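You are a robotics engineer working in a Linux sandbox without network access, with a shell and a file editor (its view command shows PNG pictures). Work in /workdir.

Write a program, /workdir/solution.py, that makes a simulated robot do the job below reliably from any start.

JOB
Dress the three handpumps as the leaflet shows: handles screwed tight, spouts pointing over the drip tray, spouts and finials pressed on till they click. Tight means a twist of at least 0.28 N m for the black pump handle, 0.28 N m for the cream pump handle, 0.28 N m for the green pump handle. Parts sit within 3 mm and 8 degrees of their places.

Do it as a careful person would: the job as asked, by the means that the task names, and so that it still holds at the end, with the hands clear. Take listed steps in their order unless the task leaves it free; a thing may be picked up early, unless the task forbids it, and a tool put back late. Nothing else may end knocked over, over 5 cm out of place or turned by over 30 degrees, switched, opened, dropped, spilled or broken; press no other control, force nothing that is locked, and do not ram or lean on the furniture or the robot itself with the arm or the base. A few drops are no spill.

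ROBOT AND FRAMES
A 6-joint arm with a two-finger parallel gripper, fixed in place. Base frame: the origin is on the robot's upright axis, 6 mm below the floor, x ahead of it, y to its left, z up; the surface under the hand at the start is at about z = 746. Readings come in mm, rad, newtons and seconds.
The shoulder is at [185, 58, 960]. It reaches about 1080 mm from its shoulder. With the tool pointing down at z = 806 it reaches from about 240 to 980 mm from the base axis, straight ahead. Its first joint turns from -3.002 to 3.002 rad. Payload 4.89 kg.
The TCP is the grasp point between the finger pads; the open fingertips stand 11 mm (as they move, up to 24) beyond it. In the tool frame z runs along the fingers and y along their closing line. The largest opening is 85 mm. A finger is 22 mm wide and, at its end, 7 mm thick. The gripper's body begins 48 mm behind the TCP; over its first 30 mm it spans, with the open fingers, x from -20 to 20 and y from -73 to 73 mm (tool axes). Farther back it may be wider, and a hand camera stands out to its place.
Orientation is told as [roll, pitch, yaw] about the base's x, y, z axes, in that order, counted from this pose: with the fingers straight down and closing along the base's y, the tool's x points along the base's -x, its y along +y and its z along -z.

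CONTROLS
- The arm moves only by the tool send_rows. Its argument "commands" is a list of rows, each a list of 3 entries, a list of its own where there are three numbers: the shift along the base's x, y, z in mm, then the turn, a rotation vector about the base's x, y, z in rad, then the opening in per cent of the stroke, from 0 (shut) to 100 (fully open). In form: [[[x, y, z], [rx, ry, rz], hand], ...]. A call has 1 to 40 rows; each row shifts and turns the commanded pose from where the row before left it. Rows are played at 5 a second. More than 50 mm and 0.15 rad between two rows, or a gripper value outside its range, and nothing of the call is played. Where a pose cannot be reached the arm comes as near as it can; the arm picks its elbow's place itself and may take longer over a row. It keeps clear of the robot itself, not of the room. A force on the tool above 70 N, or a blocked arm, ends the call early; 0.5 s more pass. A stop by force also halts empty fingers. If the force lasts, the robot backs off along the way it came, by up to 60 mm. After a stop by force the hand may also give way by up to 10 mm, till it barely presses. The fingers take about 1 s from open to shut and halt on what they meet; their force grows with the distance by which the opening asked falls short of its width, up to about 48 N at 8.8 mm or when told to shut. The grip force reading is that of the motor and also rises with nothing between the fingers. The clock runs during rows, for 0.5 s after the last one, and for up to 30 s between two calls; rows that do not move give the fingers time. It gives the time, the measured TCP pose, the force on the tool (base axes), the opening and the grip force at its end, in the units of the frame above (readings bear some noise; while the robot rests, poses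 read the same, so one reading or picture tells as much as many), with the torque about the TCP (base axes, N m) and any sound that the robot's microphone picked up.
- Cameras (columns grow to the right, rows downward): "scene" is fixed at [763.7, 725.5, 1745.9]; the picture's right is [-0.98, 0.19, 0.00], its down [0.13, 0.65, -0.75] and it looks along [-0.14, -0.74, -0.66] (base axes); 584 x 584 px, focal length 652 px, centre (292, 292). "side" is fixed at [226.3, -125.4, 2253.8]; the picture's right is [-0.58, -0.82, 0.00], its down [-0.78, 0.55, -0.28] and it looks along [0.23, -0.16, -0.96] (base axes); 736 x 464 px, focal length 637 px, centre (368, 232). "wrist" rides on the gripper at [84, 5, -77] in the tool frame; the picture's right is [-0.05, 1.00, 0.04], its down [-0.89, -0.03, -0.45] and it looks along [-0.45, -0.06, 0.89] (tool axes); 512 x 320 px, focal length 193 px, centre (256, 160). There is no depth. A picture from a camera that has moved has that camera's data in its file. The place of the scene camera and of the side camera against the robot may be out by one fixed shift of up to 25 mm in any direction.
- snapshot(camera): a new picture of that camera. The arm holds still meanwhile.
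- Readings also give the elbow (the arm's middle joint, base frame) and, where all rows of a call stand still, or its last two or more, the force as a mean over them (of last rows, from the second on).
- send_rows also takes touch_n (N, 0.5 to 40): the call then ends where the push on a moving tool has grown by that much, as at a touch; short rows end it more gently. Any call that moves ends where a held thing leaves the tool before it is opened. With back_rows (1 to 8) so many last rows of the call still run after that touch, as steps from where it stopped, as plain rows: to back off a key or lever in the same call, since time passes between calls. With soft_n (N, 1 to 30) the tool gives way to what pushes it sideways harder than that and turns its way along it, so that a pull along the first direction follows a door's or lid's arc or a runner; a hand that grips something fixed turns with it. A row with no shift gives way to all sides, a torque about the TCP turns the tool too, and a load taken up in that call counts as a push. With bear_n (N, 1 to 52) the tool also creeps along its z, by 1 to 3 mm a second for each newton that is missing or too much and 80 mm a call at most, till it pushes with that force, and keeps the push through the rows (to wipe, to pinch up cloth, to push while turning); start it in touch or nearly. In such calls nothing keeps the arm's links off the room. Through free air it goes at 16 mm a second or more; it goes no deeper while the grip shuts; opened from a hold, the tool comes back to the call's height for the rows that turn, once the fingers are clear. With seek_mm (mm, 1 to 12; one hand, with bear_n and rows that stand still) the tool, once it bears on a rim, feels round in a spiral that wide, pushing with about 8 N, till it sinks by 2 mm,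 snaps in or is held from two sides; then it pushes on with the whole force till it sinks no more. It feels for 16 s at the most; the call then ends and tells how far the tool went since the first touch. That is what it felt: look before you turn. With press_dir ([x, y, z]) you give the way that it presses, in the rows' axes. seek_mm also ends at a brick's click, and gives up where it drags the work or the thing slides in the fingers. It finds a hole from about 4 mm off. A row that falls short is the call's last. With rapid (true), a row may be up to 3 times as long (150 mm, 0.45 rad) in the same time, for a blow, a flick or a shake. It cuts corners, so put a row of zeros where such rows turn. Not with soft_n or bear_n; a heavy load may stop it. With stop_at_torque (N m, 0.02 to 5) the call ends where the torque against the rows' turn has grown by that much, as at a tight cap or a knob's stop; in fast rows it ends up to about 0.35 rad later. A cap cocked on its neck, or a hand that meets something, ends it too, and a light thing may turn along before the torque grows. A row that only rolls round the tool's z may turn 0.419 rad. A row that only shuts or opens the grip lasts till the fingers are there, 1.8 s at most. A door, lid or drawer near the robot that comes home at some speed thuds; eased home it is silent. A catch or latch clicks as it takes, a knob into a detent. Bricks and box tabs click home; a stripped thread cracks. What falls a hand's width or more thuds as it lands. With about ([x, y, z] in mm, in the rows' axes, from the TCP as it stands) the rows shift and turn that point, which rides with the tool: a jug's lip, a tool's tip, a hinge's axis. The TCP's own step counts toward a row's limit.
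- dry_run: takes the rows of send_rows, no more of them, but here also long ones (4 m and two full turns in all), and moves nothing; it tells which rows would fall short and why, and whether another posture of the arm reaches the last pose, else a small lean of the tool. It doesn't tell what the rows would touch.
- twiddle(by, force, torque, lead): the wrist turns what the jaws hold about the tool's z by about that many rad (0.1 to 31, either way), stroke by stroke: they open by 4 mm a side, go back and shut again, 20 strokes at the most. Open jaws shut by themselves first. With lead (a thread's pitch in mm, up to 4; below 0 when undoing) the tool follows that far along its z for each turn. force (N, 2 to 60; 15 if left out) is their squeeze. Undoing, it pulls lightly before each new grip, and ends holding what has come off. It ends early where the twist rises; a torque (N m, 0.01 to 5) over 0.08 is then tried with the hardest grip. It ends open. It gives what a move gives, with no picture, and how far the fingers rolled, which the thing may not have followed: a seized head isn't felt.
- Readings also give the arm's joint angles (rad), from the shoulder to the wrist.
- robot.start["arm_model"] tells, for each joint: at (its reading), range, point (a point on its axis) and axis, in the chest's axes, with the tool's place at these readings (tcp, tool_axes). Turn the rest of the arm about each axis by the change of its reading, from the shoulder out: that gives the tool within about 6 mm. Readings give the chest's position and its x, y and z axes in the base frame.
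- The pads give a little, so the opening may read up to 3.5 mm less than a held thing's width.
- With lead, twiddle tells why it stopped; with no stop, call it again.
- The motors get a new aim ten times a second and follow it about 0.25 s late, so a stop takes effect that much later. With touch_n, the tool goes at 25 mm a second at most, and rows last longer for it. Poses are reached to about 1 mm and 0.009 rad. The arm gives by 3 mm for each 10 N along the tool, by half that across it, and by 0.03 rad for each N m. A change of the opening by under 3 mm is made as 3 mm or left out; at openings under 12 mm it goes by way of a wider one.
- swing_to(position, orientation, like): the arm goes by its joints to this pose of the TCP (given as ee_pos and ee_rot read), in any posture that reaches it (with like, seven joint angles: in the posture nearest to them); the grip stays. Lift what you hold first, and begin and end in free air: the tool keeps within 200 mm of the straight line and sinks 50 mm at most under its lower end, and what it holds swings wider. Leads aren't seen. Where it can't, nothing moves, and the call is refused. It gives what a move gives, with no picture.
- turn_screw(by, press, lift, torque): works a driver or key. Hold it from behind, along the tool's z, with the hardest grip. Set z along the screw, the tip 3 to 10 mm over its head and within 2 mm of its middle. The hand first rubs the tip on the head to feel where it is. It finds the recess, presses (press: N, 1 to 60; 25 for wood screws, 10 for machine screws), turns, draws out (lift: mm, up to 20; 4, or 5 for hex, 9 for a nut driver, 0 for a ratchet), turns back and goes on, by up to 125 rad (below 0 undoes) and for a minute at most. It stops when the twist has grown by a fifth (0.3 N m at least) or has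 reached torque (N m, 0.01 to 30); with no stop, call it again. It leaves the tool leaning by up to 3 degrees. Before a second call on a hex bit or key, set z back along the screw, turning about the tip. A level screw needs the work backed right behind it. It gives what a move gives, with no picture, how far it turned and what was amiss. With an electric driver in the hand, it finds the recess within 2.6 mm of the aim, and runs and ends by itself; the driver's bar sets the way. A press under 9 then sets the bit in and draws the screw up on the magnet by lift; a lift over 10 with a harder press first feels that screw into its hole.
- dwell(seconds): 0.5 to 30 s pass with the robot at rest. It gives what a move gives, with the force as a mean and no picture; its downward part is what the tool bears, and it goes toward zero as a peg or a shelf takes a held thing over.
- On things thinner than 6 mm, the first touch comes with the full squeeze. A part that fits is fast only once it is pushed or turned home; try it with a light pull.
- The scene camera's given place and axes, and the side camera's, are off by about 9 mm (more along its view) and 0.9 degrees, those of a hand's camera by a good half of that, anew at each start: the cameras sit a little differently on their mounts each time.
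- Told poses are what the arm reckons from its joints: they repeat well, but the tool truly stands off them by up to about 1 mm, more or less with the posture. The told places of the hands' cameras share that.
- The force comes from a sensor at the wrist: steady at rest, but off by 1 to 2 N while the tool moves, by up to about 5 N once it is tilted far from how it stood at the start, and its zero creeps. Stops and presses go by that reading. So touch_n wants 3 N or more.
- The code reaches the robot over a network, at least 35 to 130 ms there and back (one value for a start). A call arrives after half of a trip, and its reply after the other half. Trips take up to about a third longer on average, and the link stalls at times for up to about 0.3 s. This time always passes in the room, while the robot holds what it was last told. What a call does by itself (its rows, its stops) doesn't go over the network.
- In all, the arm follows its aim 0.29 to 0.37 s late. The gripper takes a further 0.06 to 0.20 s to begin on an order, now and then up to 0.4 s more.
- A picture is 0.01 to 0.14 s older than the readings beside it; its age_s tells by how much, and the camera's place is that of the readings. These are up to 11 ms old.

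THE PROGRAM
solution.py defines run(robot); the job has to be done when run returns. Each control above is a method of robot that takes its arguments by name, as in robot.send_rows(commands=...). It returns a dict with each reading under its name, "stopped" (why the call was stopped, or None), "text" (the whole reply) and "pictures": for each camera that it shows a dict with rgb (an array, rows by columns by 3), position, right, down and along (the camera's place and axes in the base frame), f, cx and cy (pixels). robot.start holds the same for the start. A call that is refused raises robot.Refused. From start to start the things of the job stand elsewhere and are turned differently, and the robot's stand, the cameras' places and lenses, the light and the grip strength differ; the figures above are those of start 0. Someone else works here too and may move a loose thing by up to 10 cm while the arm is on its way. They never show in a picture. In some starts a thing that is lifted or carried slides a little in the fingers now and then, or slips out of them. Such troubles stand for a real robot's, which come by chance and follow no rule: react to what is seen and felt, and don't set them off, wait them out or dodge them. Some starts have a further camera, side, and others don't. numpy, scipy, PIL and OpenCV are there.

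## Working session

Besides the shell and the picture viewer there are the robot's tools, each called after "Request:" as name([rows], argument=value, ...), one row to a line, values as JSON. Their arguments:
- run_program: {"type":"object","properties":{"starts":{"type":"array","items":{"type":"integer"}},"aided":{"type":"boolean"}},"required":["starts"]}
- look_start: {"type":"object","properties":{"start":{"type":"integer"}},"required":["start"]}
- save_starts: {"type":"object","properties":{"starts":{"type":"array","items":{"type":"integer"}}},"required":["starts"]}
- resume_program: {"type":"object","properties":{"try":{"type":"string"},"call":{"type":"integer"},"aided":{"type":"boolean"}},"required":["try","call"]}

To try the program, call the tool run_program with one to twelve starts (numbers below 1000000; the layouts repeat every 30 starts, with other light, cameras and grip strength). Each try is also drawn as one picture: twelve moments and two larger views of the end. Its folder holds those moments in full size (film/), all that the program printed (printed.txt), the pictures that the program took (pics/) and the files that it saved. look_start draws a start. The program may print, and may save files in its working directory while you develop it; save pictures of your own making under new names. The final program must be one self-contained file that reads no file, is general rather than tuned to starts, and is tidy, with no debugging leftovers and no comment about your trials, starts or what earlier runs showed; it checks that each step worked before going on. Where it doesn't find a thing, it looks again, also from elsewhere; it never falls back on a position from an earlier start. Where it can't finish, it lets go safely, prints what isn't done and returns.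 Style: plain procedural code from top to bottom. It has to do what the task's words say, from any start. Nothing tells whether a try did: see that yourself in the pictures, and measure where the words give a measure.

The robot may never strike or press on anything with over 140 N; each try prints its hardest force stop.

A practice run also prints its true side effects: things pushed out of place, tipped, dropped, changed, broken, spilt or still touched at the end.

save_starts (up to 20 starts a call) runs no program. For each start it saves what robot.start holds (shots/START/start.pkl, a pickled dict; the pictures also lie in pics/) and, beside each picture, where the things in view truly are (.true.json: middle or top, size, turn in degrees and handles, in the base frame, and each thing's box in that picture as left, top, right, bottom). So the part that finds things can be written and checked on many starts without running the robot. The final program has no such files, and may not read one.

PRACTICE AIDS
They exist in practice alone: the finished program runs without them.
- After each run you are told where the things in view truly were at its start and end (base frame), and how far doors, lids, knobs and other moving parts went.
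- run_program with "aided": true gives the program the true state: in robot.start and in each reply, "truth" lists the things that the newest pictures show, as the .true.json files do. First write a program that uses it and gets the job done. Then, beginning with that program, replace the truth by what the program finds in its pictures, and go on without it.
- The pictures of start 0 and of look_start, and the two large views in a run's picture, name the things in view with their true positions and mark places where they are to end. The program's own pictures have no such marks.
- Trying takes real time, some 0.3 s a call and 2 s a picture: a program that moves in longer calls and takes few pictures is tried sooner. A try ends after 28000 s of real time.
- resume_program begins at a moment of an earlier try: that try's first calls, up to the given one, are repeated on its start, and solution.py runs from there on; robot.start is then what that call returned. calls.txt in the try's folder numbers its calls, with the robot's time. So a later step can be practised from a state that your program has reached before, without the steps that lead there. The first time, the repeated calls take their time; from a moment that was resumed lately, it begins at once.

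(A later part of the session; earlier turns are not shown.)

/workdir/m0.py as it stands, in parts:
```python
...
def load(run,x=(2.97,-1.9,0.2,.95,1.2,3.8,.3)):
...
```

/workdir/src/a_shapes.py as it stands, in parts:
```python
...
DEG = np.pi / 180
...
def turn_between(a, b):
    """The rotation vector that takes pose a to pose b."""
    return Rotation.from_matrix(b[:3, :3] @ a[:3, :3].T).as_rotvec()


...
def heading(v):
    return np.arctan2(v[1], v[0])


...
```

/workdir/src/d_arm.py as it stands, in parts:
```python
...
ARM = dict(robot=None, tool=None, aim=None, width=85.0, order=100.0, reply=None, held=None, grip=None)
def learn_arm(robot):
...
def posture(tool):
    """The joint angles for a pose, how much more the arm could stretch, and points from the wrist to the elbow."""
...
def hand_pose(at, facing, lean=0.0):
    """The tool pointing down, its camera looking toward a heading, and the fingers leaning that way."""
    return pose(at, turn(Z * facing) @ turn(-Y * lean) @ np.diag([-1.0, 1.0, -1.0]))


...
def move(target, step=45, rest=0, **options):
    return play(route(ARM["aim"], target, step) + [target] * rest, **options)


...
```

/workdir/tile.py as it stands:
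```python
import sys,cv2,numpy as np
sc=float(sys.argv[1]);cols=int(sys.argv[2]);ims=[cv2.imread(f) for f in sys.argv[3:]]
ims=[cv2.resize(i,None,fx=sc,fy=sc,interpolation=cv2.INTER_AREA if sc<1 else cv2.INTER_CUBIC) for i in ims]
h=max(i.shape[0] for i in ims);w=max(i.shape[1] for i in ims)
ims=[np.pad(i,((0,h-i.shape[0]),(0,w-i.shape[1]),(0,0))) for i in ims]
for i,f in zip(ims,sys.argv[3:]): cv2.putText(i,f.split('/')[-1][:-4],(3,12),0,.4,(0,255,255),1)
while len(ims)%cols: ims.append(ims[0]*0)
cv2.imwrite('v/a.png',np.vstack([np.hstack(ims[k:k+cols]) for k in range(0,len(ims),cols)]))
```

Request:
run_program(starts=[0,1,2,3,4,5,6,7,8,9,10,11], aided=true)

```text
start 0: the program ran to its end; ended at 30 s after 25 calls; force stops 0; side effects: none; picture: runs/013_start0/film.png
truly, at the start (base frame, mm): drip tray middle [467.0, -302.0, 756.0], turned 40.0 degrees; drip grid middle [458.0, -592.0, 760.0], turned -41.0 degrees; pillar collar middle [632.0, -89.0, 753.0], turned -122.0 degrees; red pump clip middle [231.0, -382.0, 781.0], turned 67.0 degrees; handle ferrule middle [662.0, 51.0, 759.0], turned 115.0 degrees; pillar collar middle [522.0, -86.0, 753.0], turned -132.0 degrees; blue pump clip middle [184.0, -548.0, 781.0], turned -93.0 degrees; handle ferrule middle [830.0, -344.0, 759.0], turned -92.0 degrees; pillar collar middle [1009.0, -313.0, 753.0], turned -149.0 degrees; yellow pump clip middle [338.0, -672.0, 781.0], turned 63.0 degrees; handle ferrule middle [756.0, -273.0, 759.0], turned -44.0 degrees; black pump handle middle [670.0, -136.0, 761.0], turned 157.0 degrees; brass finial middle [315.0, -320.0, 760.0], turned -7.0 degrees; swan neck spout middle [165.0, -645.0, 840.0], turned -127.0 degrees; cream pump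 handle middle [670.0, 21.0, 761.0], turned -79.0 degrees; brass finial middle [805.0, -232.0, 760.0], turned 100.0 degrees
truly, at the end (base frame, mm): drip tray middle [467.0, -302.0, 756.0], turned 40.0 degrees; drip grid middle [458.0, -592.0, 760.0], turned -41.0 degrees; pillar collar middle [632.0, -89.0, 753.0], turned -122.0 degrees; red pump clip middle [231.0, -382.0, 781.0], turned 67.0 degrees; handle ferrule middle [662.0, 51.0, 759.0], turned 115.0 degrees; pillar collar middle [522.0, -86.0, 753.0], turned -132.0 degrees; blue pump clip middle [184.0, -548.0, 781.0], turned -93.0 degrees; handle ferrule middle [830.0, -344.0, 759.0], turned -92.0 degrees; pillar collar middle [1009.0, -313.0, 753.0], turned -149.0 degrees; yellow pump clip middle [338.0, -672.0, 781.0], turned 63.0 degrees; handle ferrule middle [756.0, -273.0, 759.0], turned -44.0 degrees; black pump handle middle [670.0, -136.0, 761.0], turned 157.0 degrees; brass finial middle [315.0, -320.0, 760.0], turned -7.0 degrees; swan neck spout middle [165.0, -645.0, 840.0], turned -127.0 degrees; cream pump handle middle [670.0, 21.0, 761.0], turned -79.0 degrees; brass finial middle [805.0, -232.0, 760.0], turned 100.0 degrees
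short 450 -1.5535908736295618 True

start 1: the program ran to its end; ended at 30 s after 25 calls; force stops 0; side effects: none; picture: runs/013_start1/film.png
truly, at the start (base frame, mm): drip tray middle [363.0, -362.0, 760.0], turned -119.0 degrees; drip grid middle [314.0, -642.0, 764.0], turned 124.0 degrees; pillar collar middle [784.0, -469.0, 757.0], turned -120.0 degrees; red pump clip middle [180.0, -485.0, 785.0], turned -125.0 degrees; handle ferrule middle [572.0, -335.0, 763.0], turned -13.0 degrees; pillar collar middle [700.0, -320.0, 757.0], turned -163.0 degrees; blue pump clip middle [428.0, -817.0, 785.0], turned -123.0 degrees; handle ferrule middle [880.0, -200.0, 763.0], turned 38.0 degrees; pillar collar middle [904.0, -462.0, 757.0], turned 153.0 degrees; yellow pump clip middle [72.0, -854.0, 785.0], turned 6.0 degrees; handle ferrule middle [722.0, -565.0, 763.0], turned -86.0 degrees; black pump handle middle [693.0, -457.0, 773.0], turned 115.0 degrees; brass finial middle [932.0, -204.0, 763.0], turned -170.0 degrees; swan neck spout middle [152.0, -653.0, 846.0], turned -141.0 degrees; cream pump handle middle [536.0, -231.0, 765.0], turned 179.0 degrees; brass finial middle [652.0, -186.0, 763.0], turned 98.0 degrees
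truly, at the end (base frame, mm): drip tray middle [363.0, -362.0, 760.0], turned -119.0 degrees; drip grid middle [314.0, -642.0, 764.0], turned 124.0 degrees; pillar collar middle [784.0, -469.0, 757.0], turned -120.0 degrees; red pump clip middle [180.0, -485.0, 785.0], turned -125.0 degrees; handle ferrule middle [572.0, -335.0, 763.0], turned -13.0 degrees; pillar collar middle [700.0, -320.0, 757.0], turned -163.0 degrees; blue pump clip middle [428.0, -817.0, 785.0], turned -123.0 degrees; handle ferrule middle [880.0, -200.0, 763.0], turned 38.0 degrees; pillar collar middle [904.0, -462.0, 757.0], turned 153.0 degrees; yellow pump clip middle [72.0, -854.0, 785.0], turned 6.0 degrees; handle ferrule middle [722.0, -565.0, 763.0], turned -86.0 degrees; black pump handle middle [693.0, -457.0, 773.0], turned 115.0 degrees; brass finial middle [932.0, -204.0, 763.0], turned -170.0 degrees; swan neck spout middle [152.0, -653.0, 846.0], turned -141.0 degrees; cream pump handle middle [536.0, -231.0, 765.0], turned 179.0 degrees; brass finial middle [652.0, -186.0, 763.0], turned 98.0 degrees
short 450 -1.650909933974271 True

start 2: the program ran to its end; ended at 30 s after 25 calls; force stops 0; side effects: none; picture: runs/013_start2/film.png
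truly, at the start (base frame, mm): drip tray middle [400.0, -718.0, 744.0], turned 139.0 degrees; drip grid middle [432.0, -460.0, 748.0], turned 50.0 degrees; pillar collar middle [366.0, -380.0, 740.0], turned 113.0 degrees; red pump clip middle [183.0, -544.0, 771.0], turned 104.0 degrees; handle ferrule middle [527.0, -267.0, 747.0], turned -132.0 degrees; pillar collar middle [902.0, -494.0, 740.0], turned 68.0 degrees; blue pump clip middle [259.0, -753.0, 771.0], turned -34.0 degrees; handle ferrule middle [750.0, -554.0, 747.0], turned -126.0 degrees; pillar collar middle [763.0, -400.0, 740.0], turned -77.0 degrees; yellow pump clip middle [145.0, -643.0, 771.0], turned 50.0 degrees; handle ferrule middle [696.0, -338.0, 747.0], turned -151.0 degrees; black pump handle middle [981.0, -331.0, 763.0], turned 112.0 degrees; brass finial middle [463.0, -271.0, 747.0], turned -162.0 degrees; swan neck spout middle [112.0, -740.0, 836.0], turned -136.0 degrees; cream pump handle middle [865.0, -165.0, 749.0], turned -55.0 degrees; brass finial middle [779.0, -246.0, 747.0], turned -90.0 degrees
truly, at the end (base frame, mm): drip tray middle [400.0, -718.0, 744.0], turned 139.0 degrees; drip grid middle [432.0, -460.0, 748.0], turned 50.0 degrees; pillar collar middle [366.0, -380.0, 740.0], turned 113.0 degrees; red pump clip middle [183.0, -544.0, 771.0], turned 104.0 degrees; handle ferrule middle [527.0, -267.0, 747.0], turned -132.0 degrees; pillar collar middle [902.0, -494.0, 740.0], turned 68.0 degrees; blue pump clip middle [259.0, -753.0, 771.0], turned -34.0 degrees; handle ferrule middle [750.0, -554.0, 747.0], turned -126.0 degrees; pillar collar middle [763.0, -400.0, 740.0], turned -77.0 degrees; yellow pump clip middle [145.0, -643.0, 771.0], turned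 50.0 degrees; handle ferrule middle [696.0, -338.0, 747.0], turned -151.0 degrees; black pump handle middle [981.0, -331.0, 763.0], turned 112.0 degrees; brass finial middle [463.0, -271.0, 747.0], turned -162.0 degrees; swan neck spout middle [112.0, -740.0, 836.0], turned -136.0 degrees; cream pump handle middle [865.0, -165.0, 749.0], turned -55.0 degrees; brass finial middle [779.0, -246.0, 747.0], turned -90.0 degrees
short 450 -1.7257929582628153 True

start 3: the program ran to its end; ended at 27 s after 25 calls; force stops 0; side effects: none; picture: runs/013_start3/film.png
truly, at the start (base frame, mm): drip tray middle [230.0, -437.0, 761.0], turned -128.0 degrees; drip grid middle [158.0, -805.0, 765.0], turned -62.0 degrees; pillar collar middle [541.0, -432.0, 758.0], turned 72.0 degrees; red pump clip middle [-18.0, -678.0, 788.0], turned 4.0 degrees; handle ferrule middle [603.0, -404.0, 764.0], turned -43.0 degrees; pillar collar middle [706.0, -683.0, 758.0], turned 100.0 degrees; blue pump clip middle [331.0, -938.0, 788.0], turned 41.0 degrees; handle ferrule middle [541.0, -723.0, 764.0], turned -74.0 degrees; pillar collar middle [820.0, -472.0, 758.0], turned -89.0 degrees; yellow pump clip middle [202.0, -631.0, 788.0], turned 75.0 degrees; handle ferrule middle [510.0, -333.0, 764.0], turned 171.0 degrees; black pump handle middle [569.0, -174.0, 767.0], turned 115.0 degrees; brass finial middle [366.0, -274.0, 765.0], turned 62.0 degrees; swan neck spout middle [-34.0, -817.0, 853.0], turned -137.0 degrees; cream pump handle middle [399.0, -352.0, 767.0], turned 124.0 degrees; brass finial middle [756.0, -335.0, 765.0], turned 113.0 degrees
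truly, at the end (base frame, mm): drip tray middle [230.0, -437.0, 761.0], turned -128.0 degrees; drip grid middle [158.0, -805.0, 765.0], turned -62.0 degrees; pillar collar middle [541.0, -432.0, 758.0], turned 72.0 degrees; red pump clip middle [-18.0, -678.0, 788.0], turned 4.0 degrees; handle ferrule middle [603.0, -404.0, 764.0], turned -43.0 degrees; pillar collar middle [706.0, -683.0, 758.0], turned 100.0 degrees; blue pump clip middle [331.0, -938.0, 788.0], turned 41.0 degrees; handle ferrule middle [541.0, -723.0, 764.0], turned -74.0 degrees; pillar collar middle [820.0, -472.0, 758.0], turned -89.0 degrees; yellow pump clip middle [202.0, -631.0, 788.0], turned 75.0 degrees; handle ferrule middle [510.0, -333.0, 764.0], turned 171.0 degrees; black pump handle middle [569.0, -174.0, 767.0], turned 115.0 degrees; brass finial middle [366.0, -274.0, 765.0], turned 62.0 degrees; swan neck spout middle [-34.0, -817.0, 853.0], turned -137.0 degrees; cream pump handle middle [399.0, -352.0, 767.0], turned 124.0 degrees; brass finial middle [756.0, -335.0, 765.0], turned 113.0 degrees
short 740 -1.8504339374133942 True
short 740 -1.5711812570943016 True
short 740 -1.2919285767752087 True
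short 740 -1.012675896456116 True
short 740 -0.7334232161370233 True
short 740 -0.45417053581793054 True
short 740 -0.17491785549883776 True
short 450 -0.14001127045895123 True
short 450 -0.5763435834575337 True
short 450 -1.012675896456116 True
short 450 -1.4490082094546983 True
short 450 -1.8853405224532809 True

start 4: the program ran to its end; ended at 35 s after 25 calls; force stops 0; side effects: none; picture: runs/013_start4/film.png
truly, at the start (base frame, mm): drip tray middle [404.0, -366.0, 758.0], turned 54.0 degrees; drip grid middle [347.0, -575.0, 761.0], turned -46.0 degrees; pillar collar middle [381.0, -239.0, 755.0], turned -98.0 degrees; red pump clip middle [417.0, -547.0, 782.0], turned 151.0 degrees; handle ferrule middle [724.0, -292.0, 760.0], turned -158.0 degrees; pillar collar middle [617.0, -196.0, 755.0], turned -19.0 degrees; blue pump clip middle [607.0, -561.0, 782.0], turned -39.0 degrees; handle ferrule middle [697.0, -452.0, 760.0], turned 177.0 degrees; pillar collar middle [526.0, -227.0, 755.0], turned -42.0 degrees; yellow pump clip middle [230.0, -779.0, 782.0], turned -53.0 degrees; handle ferrule middle [831.0, -352.0, 760.0], turned 169.0 degrees; black pump handle middle [605.0, -114.0, 763.0], turned 81.0 degrees; brass finial middle [1002.0, -280.0, 761.0], turned 25.0 degrees; swan neck spout middle [128.0, -583.0, 839.0], turned -133.0 degrees; cream pump handle middle [665.0, -156.0, 763.0], turned 87.0 degrees; brass finial middle [741.0, 7.0, 761.0], turned 35.0 degrees
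truly, at the end (base frame, mm): drip tray middle [404.0, -366.0, 758.0], turned 54.0 degrees; drip grid middle [347.0, -575.0, 761.0], turned -46.0 degrees; pillar collar middle [381.0, -239.0, 755.0], turned -98.0 degrees; red pump clip middle [417.0, -547.0, 782.0], turned 151.0 degrees; handle ferrule middle [724.0, -292.0, 760.0], turned -158.0 degrees; pillar collar middle [617.0, -196.0, 755.0], turned -19.0 degrees; blue pump clip middle [607.0, -561.0, 782.0], turned -39.0 degrees; handle ferrule middle [697.0, -452.0, 760.0], turned 177.0 degrees; pillar collar middle [526.0, -227.0, 755.0], turned -42.0 degrees; yellow pump clip middle [230.0, -779.0, 782.0], turned -53.0 degrees; handle ferrule middle [831.0, -352.0, 760.0], turned 169.0 degrees; black pump handle middle [605.0, -114.0, 763.0], turned 81.0 degrees; brass finial middle [1002.0, -280.0, 761.0], turned 25.0 degrees; swan neck spout middle [128.0, -583.0, 839.0], turned -133.0 degrees; cream pump handle middle [665.0, -156.0, 763.0], turned 87.0 degrees; brass finial middle [741.0, 7.0, 761.0], turned 35.0 degrees

start 5: the program ran to its end; ended at 31 s after 25 calls; force stops 0; side effects: none; picture: runs/013_start5/film.png
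truly, at the start (base frame, mm): drip tray middle [364.0, -623.0, 751.0], turned -31.0 degrees; drip grid middle [365.0, -319.0, 755.0], turned 37.0 degrees; pillar collar middle [525.0, -148.0, 748.0], turned 172.0 degrees; red pump clip middle [166.0, -523.0, 775.0], turned 146.0 degrees; handle ferrule middle [522.0, -314.0, 754.0], turned 134.0 degrees; pillar collar middle [725.0, -202.0, 748.0], turned -67.0 degrees; blue pump clip middle [237.0, -663.0, 775.0], turned -143.0 degrees; handle ferrule middle [572.0, -62.0, 754.0], turned 61.0 degrees; pillar collar middle [721.0, -345.0, 748.0], turned -145.0 degrees; yellow pump clip middle [418.0, -815.0, 775.0], turned -25.0 degrees; handle ferrule middle [742.0, -480.0, 754.0], turned 122.0 degrees; black pump handle middle [674.0, -43.0, 761.0], turned -106.0 degrees; brass finial middle [710.0, -539.0, 754.0], turned 179.0 degrees; swan neck spout middle [117.0, -717.0, 833.0], turned -120.0 degrees; cream pump handle middle [662.0, -420.0, 765.0], turned -51.0 degrees; brass finial middle [899.0, -30.0, 754.0], turned 155.0 degrees
truly, at the end (base frame, mm): drip tray middle [364.0, -623.0, 751.0], turned -31.0 degrees; drip grid middle [365.0, -319.0, 755.0], turned 37.0 degrees; pillar collar middle [525.0, -148.0, 748.0], turned 172.0 degrees; red pump clip middle [166.0, -523.0, 775.0], turned 146.0 degrees; handle ferrule middle [522.0, -314.0, 754.0], turned 134.0 degrees; pillar collar middle [725.0, -202.0, 748.0], turned -67.0 degrees; blue pump clip middle [237.0, -663.0, 775.0], turned -143.0 degrees; handle ferrule middle [572.0, -62.0, 754.0], turned 61.0 degrees; pillar collar middle [721.0, -345.0, 748.0], turned -145.0 degrees; yellow pump clip middle [418.0, -815.0, 775.0], turned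 -25.0 degrees; handle ferrule middle [742.0, -480.0, 754.0], turned 122.0 degrees; black pump handle middle [674.0, -43.0, 761.0], turned -106.0 degrees; brass finial middle [710.0, -539.0, 754.0], turned 179.0 degrees; swan neck spout middle [117.0, -717.0, 833.0], turned -120.0 degrees; cream pump handle middle [662.0, -420.0, 765.0], turned -51.0 degrees; brass finial middle [899.0, -30.0, 754.0], turned 155.0 degrees
short 450 -1.602506633791679 True

start 6: the program ran to its end; ended at 36 s after 25 calls; force stops 0; side effects: none; picture: runs/013_start6/film.png
truly, at the start (base frame, mm): drip tray middle [417.0, -424.0, 742.0], turned -134.0 degrees; drip grid middle [316.0, -664.0, 746.0], turned -55.0 degrees; pillar collar middle [554.0, -182.0, 739.0], turned 86.0 degrees; red pump clip middle [250.0, -943.0, 768.0], turned -73.0 degrees; handle ferrule middle [559.0, -296.0, 745.0], turned 141.0 degrees; pillar collar middle [823.0, -512.0, 739.0], turned -62.0 degrees; blue pump clip middle [535.0, -710.0, 768.0], turned 29.0 degrees; handle ferrule middle [634.0, -130.0, 745.0], turned 60.0 degrees; pillar collar middle [912.0, -159.0, 739.0], turned -62.0 degrees; yellow pump clip middle [28.0, -854.0, 768.0], turned 111.0 degrees; handle ferrule middle [720.0, -90.0, 745.0], turned -44.0 degrees; black pump handle middle [664.0, -242.0, 748.0], turned -136.0 degrees; brass finial middle [729.0, -284.0, 746.0], turned -131.0 degrees; swan neck spout middle [198.0, -655.0, 831.0], turned -152.0 degrees; cream pump handle middle [979.0, -240.0, 748.0], turned -163.0 degrees; brass finial middle [650.0, -314.0, 746.0], turned -23.0 degrees
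truly, at the end (base frame, mm): drip tray middle [417.0, -424.0, 742.0], turned -134.0 degrees; drip grid middle [316.0, -664.0, 746.0], turned -55.0 degrees; pillar collar middle [554.0, -182.0, 739.0], turned 86.0 degrees; red pump clip middle [250.0, -943.0, 768.0], turned -73.0 degrees; handle ferrule middle [559.0, -296.0, 745.0], turned 141.0 degrees; pillar collar middle [823.0, -512.0, 739.0], turned -62.0 degrees; blue pump clip middle [535.0, -710.0, 768.0], turned 29.0 degrees; handle ferrule middle [634.0, -130.0, 745.0], turned 60.0 degrees; pillar collar middle [912.0, -159.0, 739.0], turned -62.0 degrees; yellow pump clip middle [28.0, -854.0, 768.0], turned 111.0 degrees; handle ferrule middle [720.0, -90.0, 745.0], turned -44.0 degrees; black pump handle middle [664.0, -242.0, 748.0], turned -136.0 degrees; brass finial middle [729.0, -284.0, 746.0], turned -131.0 degrees; swan neck spout middle [198.0, -655.0, 831.0], turned -152.0 degrees; cream pump handle middle [979.0, -240.0, 748.0], turned -163.0 degrees; brass finial middle [650.0, -314.0, 746.0], turned -23.0 degrees
short 450 -1.6969191423761854 True

start 7: the program ran to its end; ended at 29 s after 25 calls; force stops 0; side effects: none; picture: runs/013_start7/film.png
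truly, at the start (base frame, mm): drip tray middle [378.0, -294.0, 759.0], turned -111.0 degrees; drip grid middle [301.0, -479.0, 763.0], turned -33.0 degrees; pillar collar middle [566.0, -209.0, 756.0], turned -75.0 degrees; red pump clip middle [169.0, -766.0, 784.0], turned -71.0 degrees; handle ferrule middle [960.0, -321.0, 762.0], turned -174.0 degrees; pillar collar middle [999.0, -76.0, 756.0], turned 13.0 degrees; blue pump clip middle [392.0, -772.0, 784.0], turned -63.0 degrees; handle ferrule middle [510.0, -93.0, 762.0], turned -47.0 degrees; pillar collar middle [784.0, -283.0, 756.0], turned 179.0 degrees; yellow pump clip middle [123.0, -472.0, 784.0], turned 56.0 degrees; handle ferrule middle [736.0, -366.0, 762.0], turned 84.0 degrees; black pump handle middle [959.0, -69.0, 764.0], turned 179.0 degrees; brass finial middle [490.0, -196.0, 762.0], turned -60.0 degrees; swan neck spout middle [203.0, -676.0, 844.0], turned -145.0 degrees; cream pump handle middle [828.0, -327.0, 764.0], turned 103.0 degrees; brass finial middle [814.0, 36.0, 762.0], turned -90.0 degrees
truly, at the end (base frame, mm): drip tray middle [378.0, -294.0, 759.0], turned -111.0 degrees; drip grid middle [301.0, -479.0, 763.0], turned -33.0 degrees; pillar collar middle [566.0, -209.0, 756.0], turned -75.0 degrees; red pump clip middle [169.0, -766.0, 784.0], turned -71.0 degrees; handle ferrule middle [960.0, -321.0, 762.0], turned -174.0 degrees; pillar collar middle [999.0, -76.0, 756.0], turned 13.0 degrees; blue pump clip middle [392.0, -772.0, 784.0], turned -63.0 degrees; handle ferrule middle [510.0, -93.0, 762.0], turned -47.0 degrees; pillar collar middle [784.0, -283.0, 756.0], turned 179.0 degrees; yellow pump clip middle [123.0, -472.0, 784.0], turned 56.0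 degrees; handle ferrule middle [736.0, -366.0, 762.0], turned 84.0 degrees; black pump handle middle [959.0, -69.0, 764.0], turned 179.0 degrees; brass finial middle [490.0, -196.0, 762.0], turned -60.0 degrees; swan neck spout middle [203.0, -676.0, 844.0], turned -145.0 degrees; cream pump handle middle [828.0, -327.0, 764.0], turned 103.0 degrees; brass finial middle [814.0, 36.0, 762.0], turned -90.0 degrees

start 8: the program ran to its end; ended at 30 s after 25 calls; force stops 0; side effects: none; picture: runs/013_start8/film.png
truly, at the start (base frame, mm): drip tray middle [328.0, -439.0, 742.0], turned 137.0 degrees; drip grid middle [515.0, -286.0, 746.0], turned 41.0 degrees; pillar collar middle [700.0, 4.0, 739.0], turned -174.0 degrees; red pump clip middle [352.0, -286.0, 767.0], turned 19.0 degrees; handle ferrule middle [594.0, 0.0, 745.0], turned 15.0 degrees; pillar collar middle [900.0, -267.0, 739.0], turned 39.0 degrees; blue pump clip middle [461.0, -824.0, 767.0], turned 169.0 degrees; handle ferrule middle [691.0, -143.0, 745.0], turned 25.0 degrees; pillar collar middle [779.0, -172.0, 739.0], turned -138.0 degrees; yellow pump clip middle [441.0, -213.0, 767.0], turned 160.0 degrees; handle ferrule middle [808.0, -371.0, 745.0], turned 138.0 degrees; black pump handle middle [782.0, -111.0, 747.0], turned 53.0 degrees; brass finial middle [913.0, 121.0, 745.0], turned -58.0 degrees; swan neck spout middle [317.0, -540.0, 825.0], turned -141.0 degrees; cream pump handle middle [549.0, -109.0, 747.0], turned 92.0 degrees; brass finial middle [834.0, -319.0, 745.0], turned 54.0 degrees
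truly, at the end (base frame, mm): drip tray middle [328.0, -439.0, 742.0], turned 137.0 degrees; drip grid middle [515.0, -286.0, 746.0], turned 41.0 degrees; pillar collar middle [700.0, 4.0, 739.0], turned -174.0 degrees; red pump clip middle [352.0, -286.0, 767.0], turned 19.0 degrees; handle ferrule middle [594.0, 0.0, 745.0], turned 15.0 degrees; pillar collar middle [900.0, -267.0, 739.0], turned 39.0 degrees; blue pump clip middle [461.0, -824.0, 767.0], turned 169.0 degrees; handle ferrule middle [691.0, -143.0, 745.0], turned 25.0 degrees; pillar collar middle [779.0, -172.0, 739.0], turned -138.0 degrees; yellow pump clip middle [441.0, -213.0, 767.0], turned 160.0 degrees; handle ferrule middle [808.0, -371.0, 745.0], turned 138.0 degrees; black pump handle middle [782.0, -111.0, 747.0], turned 53.0 degrees; brass finial middle [913.0, 121.0, 745.0], turned -58.0 degrees; swan neck spout middle [317.0, -540.0, 825.0], turned -141.0 degrees; cream pump handle middle [549.0, -109.0, 747.0], turned 92.0 degrees; brass finial middle [834.0, -319.0, 745.0], turned 54.0 degrees

start 9: the program ran to its end; ended at 29 s after 25 calls; force stops 0; side effects: none; picture: runs/013_start9/film.png
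truly, at the start (base frame, mm): drip tray middle [474.0, -242.0, 751.0], turned -149.0 degrees; drip grid middle [450.0, -479.0, 755.0], turned -34.0 degrees; pillar collar middle [620.0, -16.0, 748.0], turned 59.0 degrees; red pump clip middle [676.0, -669.0, 776.0], turned -73.0 degrees; handle ferrule middle [758.0, 86.0, 754.0], turned -136.0 degrees; pillar collar middle [752.0, -8.0, 748.0], turned 98.0 degrees; blue pump clip middle [457.0, -565.0, 776.0], turned -113.0 degrees; handle ferrule middle [971.0, -113.0, 754.0], turned -79.0 degrees; pillar collar middle [911.0, -291.0, 748.0], turned -1.0 degrees; yellow pump clip middle [239.0, -672.0, 776.0], turned 44.0 degrees; handle ferrule middle [991.0, -179.0, 754.0], turned -8.0 degrees; black pump handle middle [616.0, -100.0, 756.0], turned 64.0 degrees; brass finial middle [1069.0, -189.0, 754.0], turned -34.0 degrees; swan neck spout middle [264.0, -556.0, 838.0], turned -134.0 degrees; cream pump handle middle [868.0, -257.0, 764.0], turned 119.0 degrees; brass finial middle [925.0, -169.0, 754.0], turned -152.0 degrees
truly, at the end (base frame, mm): drip tray middle [474.0, -242.0, 751.0], turned -149.0 degrees; drip grid middle [450.0, -479.0, 755.0], turned -34.0 degrees; pillar collar middle [620.0, -16.0, 748.0], turned 59.0 degrees; red pump clip middle [676.0, -669.0, 776.0], turned -73.0 degrees; handle ferrule middle [758.0, 86.0, 754.0], turned -136.0 degrees; pillar collar middle [752.0, -8.0, 748.0], turned 98.0 degrees; blue pump clip middle [457.0, -565.0, 776.0], turned -113.0 degrees; handle ferrule middle [971.0, -113.0, 754.0], turned -79.0 degrees; pillar collar middle [911.0, -291.0, 748.0], turned -1.0 degrees; yellow pump clip middle [239.0, -672.0, 776.0], turned 44.0 degrees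; handle ferrule middle [991.0, -179.0, 754.0], turned -8.0 degrees; black pump handle middle [616.0, -100.0, 756.0], turned 64.0 degrees; brass finial middle [1069.0, -189.0, 754.0], turned -34.0 degrees; swan neck spout middle [264.0, -556.0, 838.0], turned -134.0 degrees; cream pump handle middle [868.0, -257.0, 764.0], turned 119.0 degrees; brass finial middle [925.0, -169.0, 754.0], turned -152.0 degrees

start 10: the program ran to its end; ended at 32 s after 25 calls; force stops 0; side effects: none; picture: runs/013_start10/film.png
truly, at the start (base frame, mm): drip tray middle [386.0, -441.0, 760.0], turned -43.0 degrees; drip grid middle [536.0, -219.0, 764.0], turned -139.0 degrees; pillar collar middle [935.0, 90.0, 757.0], turned 57.0 degrees; red pump clip middle [393.0, -563.0, 785.0], turned -141.0 degrees; handle ferrule middle [812.0, -301.0, 763.0], turned -24.0 degrees; pillar collar middle [664.0, 98.0, 757.0], turned -54.0 degrees; blue pump clip middle [227.0, -512.0, 785.0], turned 26.0 degrees; handle ferrule middle [947.0, -274.0, 763.0], turned 69.0 degrees; pillar collar middle [625.0, -9.0, 757.0], turned -44.0 degrees; yellow pump clip middle [379.0, -802.0, 785.0], turned 73.0 degrees; handle ferrule middle [527.0, -98.0, 763.0], turned -88.0 degrees; black pump handle middle [856.0, -50.0, 778.0], turned -176.0 degrees; brass finial middle [738.0, 165.0, 763.0], turned 87.0 degrees; swan neck spout middle [313.0, -603.0, 844.0], turned -129.0 degrees; cream pump handle middle [688.0, -24.0, 765.0], turned -137.0 degrees; brass finial middle [866.0, -181.0, 763.0], turned -170.0 degrees
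truly, at the end (base frame, mm): drip tray middle [386.0, -441.0, 760.0], turned -43.0 degrees; drip grid middle [536.0, -219.0, 764.0], turned -139.0 degrees; pillar collar middle [935.0, 90.0, 757.0], turned 57.0 degrees; red pump clip middle [393.0, -563.0, 785.0], turned -141.0 degrees; handle ferrule middle [812.0, -301.0, 763.0], turned -24.0 degrees; pillar collar middle [664.0, 98.0, 757.0], turned -54.0 degrees; blue pump clip middle [227.0, -512.0, 785.0], turned 26.0 degrees; handle ferrule middle [947.0, -274.0, 763.0], turned 69.0 degrees; pillar collar middle [625.0, -9.0, 757.0], turned -44.0 degrees; yellow pump clip middle [379.0, -802.0, 785.0], turned 73.0 degrees; handle ferrule middle [527.0, -98.0, 763.0], turned -88.0 degrees; black pump handle middle [856.0, -50.0, 778.0], turned -176.0 degrees; brass finial middle [738.0, 165.0, 763.0], turned 87.0 degrees; swan neck spout middle [313.0, -603.0, 844.0], turned -129.0 degrees; cream pump handle middle [688.0, -24.0, 765.0], turned -137.0 degrees; brass finial middle [866.0, -181.0, 763.0], turned -170.0 degrees

start 11: the program ran to its end; ended at 31 s after 25 calls; force stops 0; side effects: none; picture: runs/013_start11/film.png
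truly, at the start (base frame, mm): drip tray middle [474.0, -402.0, 742.0], turned -129.0 degrees; drip grid middle [338.0, -693.0, 746.0], turned 148.0 degrees; pillar collar middle [448.0, -312.0, 739.0], turned -59.0 degrees; red pump clip middle [194.0, -499.0, 770.0], turned 81.0 degrees; handle ferrule middle [822.0, -387.0, 745.0], turned 128.0 degrees; pillar collar middle [616.0, -162.0, 739.0], turned -38.0 degrees; blue pump clip middle [607.0, -697.0, 770.0], turned -101.0 degrees; handle ferrule middle [969.0, -158.0, 745.0], turned 14.0 degrees; pillar collar middle [718.0, -586.0, 739.0], turned -7.0 degrees; yellow pump clip middle [358.0, -372.0, 770.0], turned 172.0 degrees; handle ferrule middle [688.0, -253.0, 745.0], turned 4.0 degrees; black pump handle middle [725.0, -212.0, 748.0], turned -146.0 degrees; brass finial middle [872.0, -450.0, 746.0], turned -71.0 degrees; swan neck spout middle [139.0, -685.0, 836.0], turned -134.0 degrees; cream pump handle middle [912.0, -126.0, 758.0], turned -76.0 degrees; brass finial middle [913.0, -466.0, 746.0], turned 138.0 degrees
truly, at the end (base frame, mm): drip tray middle [474.0, -402.0, 742.0], turned -129.0 degrees; drip grid middle [338.0, -693.0, 746.0], turned 148.0 degrees; pillar collar middle [448.0, -312.0, 739.0], turned -59.0 degrees; red pump clip middle [194.0, -499.0, 770.0], turned 81.0 degrees; handle ferrule middle [822.0, -387.0, 745.0], turned 128.0 degrees; pillar collar middle [616.0, -162.0, 739.0], turned -38.0 degrees; blue pump clip middle [607.0, -697.0, 770.0], turned -101.0 degrees; handle ferrule middle [969.0, -158.0, 745.0], turned 14.0 degrees; pillar collar middle [718.0, -586.0, 739.0], turned -7.0 degrees; yellow pump clip middle [358.0, -372.0, 770.0], turned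 172.0 degrees; handle ferrule middle [688.0, -253.0, 745.0], turned 4.0 degrees; black pump handle middle [725.0, -212.0, 748.0], turned -146.0 degrees; brass finial middle [872.0, -450.0, 746.0], turned -71.0 degrees; swan neck spout middle [139.0, -685.0, 836.0], turned -134.0 degrees; cream pump handle middle [912.0, -126.0, 758.0], turned -76.0 degrees; brass finial middle [913.0, -466.0, 746.0], turned 138.0 degrees
short 450 -1.5802491147441762 True
```

```bash
cd /workdir; ls -la --time-style=full-iso runs/*/survey.pkl
```

```text
-rw-r--r-- 1 agent agent 5932577 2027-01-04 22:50:43.992610583 +0000 runs/013_start0/survey.pkl
-rw-r--r-- 1 agent agent 5932577 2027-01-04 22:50:50.236610316 +0000 runs/013_start1/survey.pkl
-rw-r--r-- 1 agent agent 5932577 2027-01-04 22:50:21.383971226 +0000 runs/013_start10/survey.pkl
-rw-r--r-- 1 agent agent 5932577 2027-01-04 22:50:21.308611552 +0000 runs/013_start11/survey.pkl
-rw-r--r-- 1 agent agent 5932577 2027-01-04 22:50:22.821472002 +0000 runs/013_start2/survey.pkl
-rw-r--r-- 1 agent agent 5932577 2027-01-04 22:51:20.120609040 +0000 runs/013_start3/survey.pkl
-rw-r--r-- 1 agent agent 5932577 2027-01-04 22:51:22.609115739 +0000 runs/013_start4/survey.pkl
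-rw-r--r-- 1 agent agent 5932577 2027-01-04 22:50:51.773275987 +0000 runs/013_start5/survey.pkl
-rw-r--r-- 1 agent agent 5932577 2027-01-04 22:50:55.629790972 +0000 runs/013_start6/survey.pkl
-rw-r--r-- 1 agent agent 5932577 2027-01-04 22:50:19.752611619 +0000 runs/013_start7/survey.pkl
-rw-r--r-- 1 agent agent 5932577 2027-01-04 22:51:17.855912403 +0000 runs/013_start8/survey.pkl
-rw-r--r-- 1 agent agent 5932577 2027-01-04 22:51:11.996609387 +0000 runs/013_start9/survey.pkl
```

```bash
cd /workdir && cat src/a_shapes.py src/b_fit.py src/d_arm.py > lib.py && python - <<'EOF'
from lib import *
import pickle,types
np.set_printoptions(suppress=True,precision=2,linewidth=200)
for k in (0,1,3):
    st=pickle.load(open(f'shots/{k}/start.pkl','rb'));learn_arm(types.SimpleNamespace(start=st))
    c=st['pictures']['scene'];p=np.array(c['position']);a=np.array(c['along']);mid=heading(p+a*(740-p[2])/a[2]-ARM['base'])
    print(k,st['joint angles'],posture(ARM['tool'])[0])
    S=pickle.load(open(f'runs/013_start{k}/survey.pkl','rb'))
    stops=[(740,b,90) for b in np.linspace(-48,48,7)]+[(450,b,-90) for b in np.linspace(50,-50,5)]
    for n,((r,b,f),s) in enumerate(zip(stops,S)):
        b=mid+b*DEG;t=hand_pose(np.r_[ARM['base'][:2]+r*np.array([np.cos(b),np.sin(b)]),1100],b+f*DEG,-15*DEG)
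        if n in(0,1,6,7,10,11):print(s['tool'][:3,3]-t[:3,3],turn_between(t,s['tool'])/DEG,posture(t)[0])
EOF
```

```text
0 [-1.134, 0.141, 0.0, 1.496, 1.637, 1.571, -1.134] [-1.13  0.14  1.5   1.64  1.57 -1.13]
[-0.55  0.1  -0.2 ] [ 0.22  0.08 -0.18] [-1.62  0.6   0.92  1.55  1.83 -1.67]
[ 0.05 -0.26  0.3 ] [0.04 0.21 0.06] [-1.34  0.6   0.92  1.55  1.83 -1.67]
[ 0.18  1.02 -0.3 ] [-0.07 -0.01  0.02] [ 0.06  0.6   0.92  1.55  1.83 -1.67]
[ 0.25  1.15 -0.6 ] [-0.12  0.09  0.03] [-0.25 -0.13  1.79  1.55  1.33  1.12]
[-0.27  1.11  0.  ] [-0.09 -0.06 -0.03] [-1.55 -0.13  1.79  1.55  1.33  1.12]
[17.66  2.33  0.4 ] [ 0.12 -0.18  2.46] [-1.99 -0.13  1.79  1.55  1.33  1.12]
1 [-1.375, -0.019, 0.0, 1.578, 1.559, 1.571, -1.375] [-1.38 -0.02  1.58  1.56  1.57 -1.38]
[-0.66 -0.06  0.  ] [ 0.    0.01 -0.27] [-1.71  0.6   0.92  1.55  1.83 -1.67]
[ 0.28 -0.18 -0.4 ] [-0.19 -0.15 -0.23] [-1.43  0.6   0.92  1.55  1.83 -1.67]
[-0.19 -0.11  0.3 ] [0.1  0.01 0.1 ] [-0.04  0.6   0.92  1.55  1.83 -1.67]
[ 0.2  -0.93 -0.1 ] [-0.09 -0.12 -0.12] [-0.34 -0.13  1.79  1.55  1.33  1.12]
[ 0.27 -0.75 -0.1 ] [-0.14  0.06 -0.01] [-1.65 -0.13  1.79  1.55  1.33  1.12]
[58.31 -1.74  0.1 ] [0.22 0.16 7.83] [-2.09 -0.13  1.79  1.55  1.33  1.12]
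3 [-1.85, 0.087, 0.0, 1.524, 1.609, 1.571, -1.85] [-1.85  0.09  1.52  1.61  1.57 -1.85]
[105.75  90.26   0.2 ] [-0.87 -8.71  8.62] [-1.95  0.6   0.92  1.55  1.83 -1.67]
[105.98  89.4   -0.2 ] [ 1.49 -8.39  8.67] [-1.67  0.6   0.92  1.55  1.83 -1.67]
[101.99  79.98  -1.1 ] [ 8.73 -0.22  8.06] [-0.27  0.6   0.92  1.55  1.83 -1.67]
[101.3  79.4  -1.3] [-8.55  0.04  7.89] [-0.58 -0.13  1.8   1.55  1.33  1.12]
[101.93  79.67  -0.8 ] [-2.27  8.13  7.87] [-1.89 -0.13  1.8   1.55  1.33  1.12]
[195.12  60.02  -1.5 ] [ 0.59  8.86 20.25] [-2.32 -0.13  1.8   1.55  1.33  1.12]
```

```bash
cd /workdir && sed -n '1,/^def run/p' e4.py | sed '$d' >> src/x_exp.py && cat > e4.py <<'EOF'
def run(robot):
    learn_arm(robot)
    def at(r,b,z): return hand_pose(np.r_[ARM['base'][:2]+r*np.array([np.cos(b),np.sin(b)]),z],b)
    print([k for k in robot.start],list(robot.start['arm_model']))
    for sg in (-1,1):
      for r,z in ((300,800),(450,1100),(450,800),(600,800),(740,1100),(740,800),(880,800))[::1 if sg<0 else 3]:
        ps=[at(r,-1.,z)]+([at(r,b,z) for b in(-.5,0,.5,1)] if sg>0 else [])+[at(r,sg*b*DEG,z) for b in np.arange(70,135 if sg<0 else 170,2 if sg<0 else 3)]
        d=dry(ps);import re;m=re.search(r'row\D*(\d+)',d['text'])
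        print(r,z,d['text'][:230 if r==300 else 60].replace('\n','|'),posture(ps[int(m.group(1))-1])[0][:3] if m else '')
    print({k:str(v)[:200] for k,v in d.items()})
    r=move(at(600,-110*DEG,1100));print(r['text'][-300:],r['stopped'],r['joint angles'],r['ft_force'])
EOF
cat src/a_shapes.py src/b_fit.py src/d_arm.py src/x_exp.py e4.py > solution.py
```

```text
(no output)
```

Request:
run_program(starts=[3], aided=true)

```text
start 3: the program crashed; ended at 1 s after 10 calls; force stops 0; side effects: none; picture: runs/014_start3/film.png
truly, at the start (base frame, mm): drip tray middle [230.0, -437.0, 761.0], turned -128.0 degrees; drip grid middle [158.0, -805.0, 765.0], turned -62.0 degrees; pillar collar middle [541.0, -432.0, 758.0], turned 72.0 degrees; red pump clip middle [-18.0, -678.0, 788.0], turned 4.0 degrees; handle ferrule middle [603.0, -404.0, 764.0], turned -43.0 degrees; pillar collar middle [706.0, -683.0, 758.0], turned 100.0 degrees; blue pump clip middle [331.0, -938.0, 788.0], turned 41.0 degrees; handle ferrule middle [541.0, -723.0, 764.0], turned -74.0 degrees; pillar collar middle [820.0, -472.0, 758.0], turned -89.0 degrees; yellow pump clip middle [202.0, -631.0, 788.0], turned 75.0 degrees; handle ferrule middle [510.0, -333.0, 764.0], turned 171.0 degrees; black pump handle middle [569.0, -174.0, 767.0], turned 115.0 degrees; brass finial middle [366.0, -274.0, 765.0], turned 62.0 degrees; swan neck spout middle [-34.0, -817.0, 853.0], turned -137.0 degrees; cream pump handle middle [399.0, -352.0, 767.0], turned 124.0 degrees; brass finial middle [756.0, -335.0, 765.0], turned 113.0 degrees
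truly, at the end (base frame, mm): drip tray middle [230.0, -437.0, 761.0], turned -128.0 degrees; drip grid middle [158.0, -805.0, 765.0], turned -62.0 degrees; pillar collar middle [541.0, -432.0, 758.0], turned 72.0 degrees; red pump clip middle [-18.0, -678.0, 788.0], turned 4.0 degrees; handle ferrule middle [603.0, -404.0, 764.0], turned -43.0 degrees; pillar collar middle [706.0, -683.0, 758.0], turned 100.0 degrees; blue pump clip middle [331.0, -938.0, 788.0], turned 41.0 degrees; handle ferrule middle [541.0, -723.0, 764.0], turned -74.0 degrees; pillar collar middle [820.0, -472.0, 758.0], turned -89.0 degrees; yellow pump clip middle [202.0, -631.0, 788.0], turned 75.0 degrees; handle ferrule middle [510.0, -333.0, 764.0], turned 171.0 degrees; black pump handle middle [569.0, -174.0, 767.0], turned 115.0 degrees; brass finial middle [366.0, -274.0, 765.0], turned 62.0 degrees; swan neck spout middle [-34.0, -817.0, 853.0], turned -137.0 degrees; cream pump handle middle [399.0, -352.0, 767.0], turned 124.0 degrees; brass finial middle [756.0, -335.0, 765.0], turned 113.0 degrees
['stopped', 'text', 'clock', 'ee_pos', 'ee_rot', 'ft_force', 'wrist_torque', 'grip_width', 'grasp_force', 'joint angles', 'elbow', 'chest position', 'chest axes', 'truth', 'pictures', 'arm_model'] ['at', 'range', 'point', 'axis', 'slides', 'tcp', 'tool_axes']
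300 800 would fall short: row 10, 11, 12, 13, 14, 15, 16, 17, 18, 19, 20, 21, 22, 23, 24, 25, 26, 27, 28, 29, 30, 31, 32, 33, 34 (row 10: the arm would meet the robot's body; short by 4.0 mm and 0.017 rad; no clear posture reaches the las [-1.96 -0.05  2.69]
450 1100 would fall short: row 15, 16, 17, 18, 19, 20, 21, 22, 23, 24 [-1.98 -0.14  1.81]
450 800 would fall short: row 16, 17, 18, 19, 20, 21, 22, 23, 24, 25 [-2.01  0.27  2.29]
600 800 would fall short: row 17, 18, 19, 20, 21, 22, 23, 24, 25, 26 [-1.97  0.53  1.85]
740 1100 would fall short: row 19, 20, 21, 22, 23, 24, 25, 26, 27, 28 [-2.    0.59  0.91]
740 800 would fall short: row 23, 24, 25, 26, 27, 28, 29, 30, 31, 32 [-2.14  0.79  1.37]
880 800 every row is in reach 
300 800 would fall short: row 28, 29, 30, 31, 32, 33, 34, 35, 36, 37, 38, 39 (row 28: the arm would meet the robot's body; short by 12.0 mm and 0.035 rad; no clear posture reaches the last pose from here; it does with the tool turned by [ [ 1.91 -0.05  2.69]
600 800 would fall short: row 29, 30, 31, 32, 33, 34, 35, 36, 37, 38 [2.2  0.53 1.85]
Traceback (most recent call last):
  File "solution.py", line 581, in run
    d=dry(ps);import re;m=re.search(r'row\D*(\d+)',d['text'])
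  File "solution.py", line 573, in dry
    return ARM['robot'].dry_run(commands=rows)
           ~~~~~~~~~~~~~~~~~~~~^^^^^^^^^^^^^^^
Refused: row 38 goes too far
```

```bash
cd /workdir && python tile.py 1 3 runs/013_start2/pics/00[2356]*wrist.png runs/013_start11/pics/00[25]*wrist.png; ls runs/013_start2/pics | head -5
```

```text
000_scene.json
000_scene.png
000_side.json
000_side.png
000_wrist.json[ WARN:0@0.013] global loadsave.cpp:275 findDecoder imread_('runs/013_start11/pics/00[25]*wrist.png'): can't open/read file: check file path/integrity
Traceback (most recent call last):
  File "/workdir/tile.py", line 3, in <module>
    ims=[cv2.resize(i,None,fx=sc,fy=sc,interpolation=cv2.INTER_AREA if sc<1 else cv2.INTER_CUBIC) for i in ims]
         ~~~~~~~~~~^^^^^^^^^^^^^^^^^^^^^^^^^^^^^^^^^^^^^^^^^^^^^^^^^^^^^^^^^^^^^^^^^^^^^^^^^^^^^^
cv2.error: OpenCV(4.12.0) /io/opencv/modules/imgproc/src/resize.cpp:4208: error: (-215:Assertion failed) !ssize.empty() in function 'resize'
```

View /workdir/v/a.png

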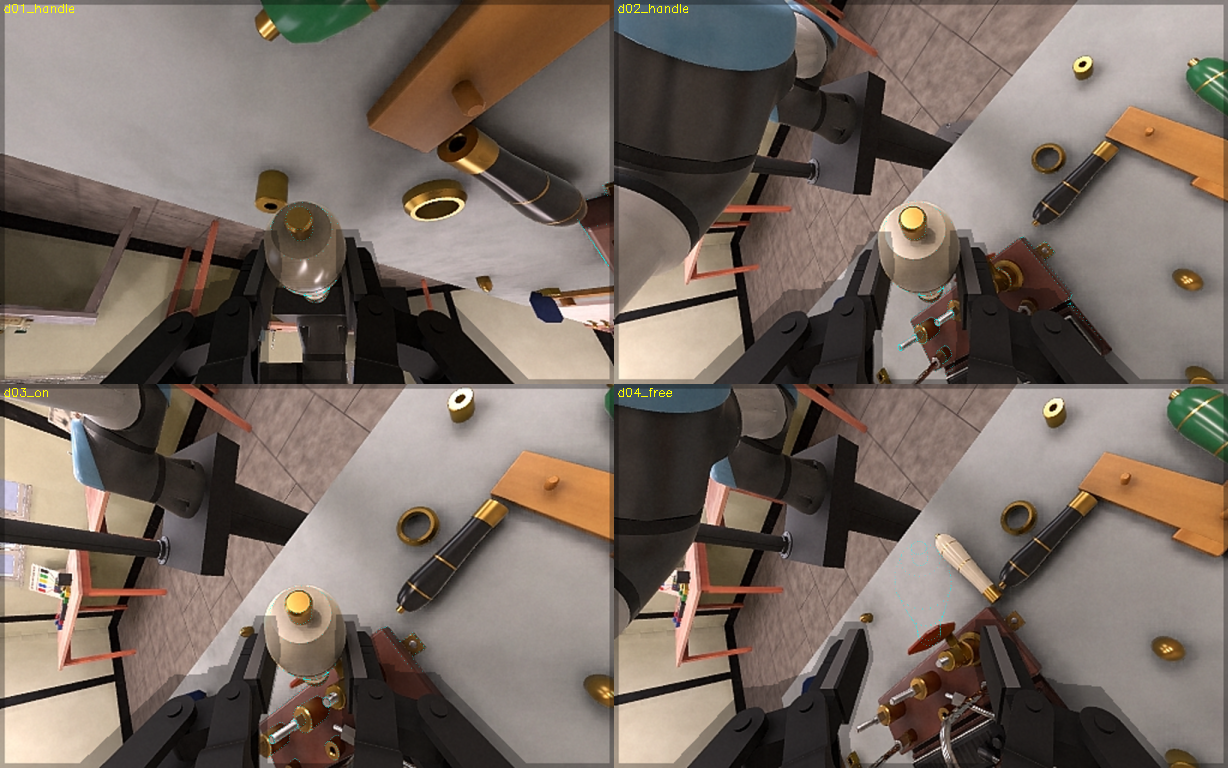

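```bash
cd /workdir && python - <<'EOF'
import pickle,cv2,numpy as np
ims=[]
for k,idx in ((2,(1,2,4)),(11,(1,4,9)),(5,(2,4,8))):
    S=pickle.load(open(f'runs/013_start{k}/survey.pkl','rb'));ims.append(np.hstack([S[i]['pic']['rgb'] for i in idx]))
cv2.imwrite('v/a.png',np.vstack(ims)[...,::-1])
EOF
```

```text
(no output)
```

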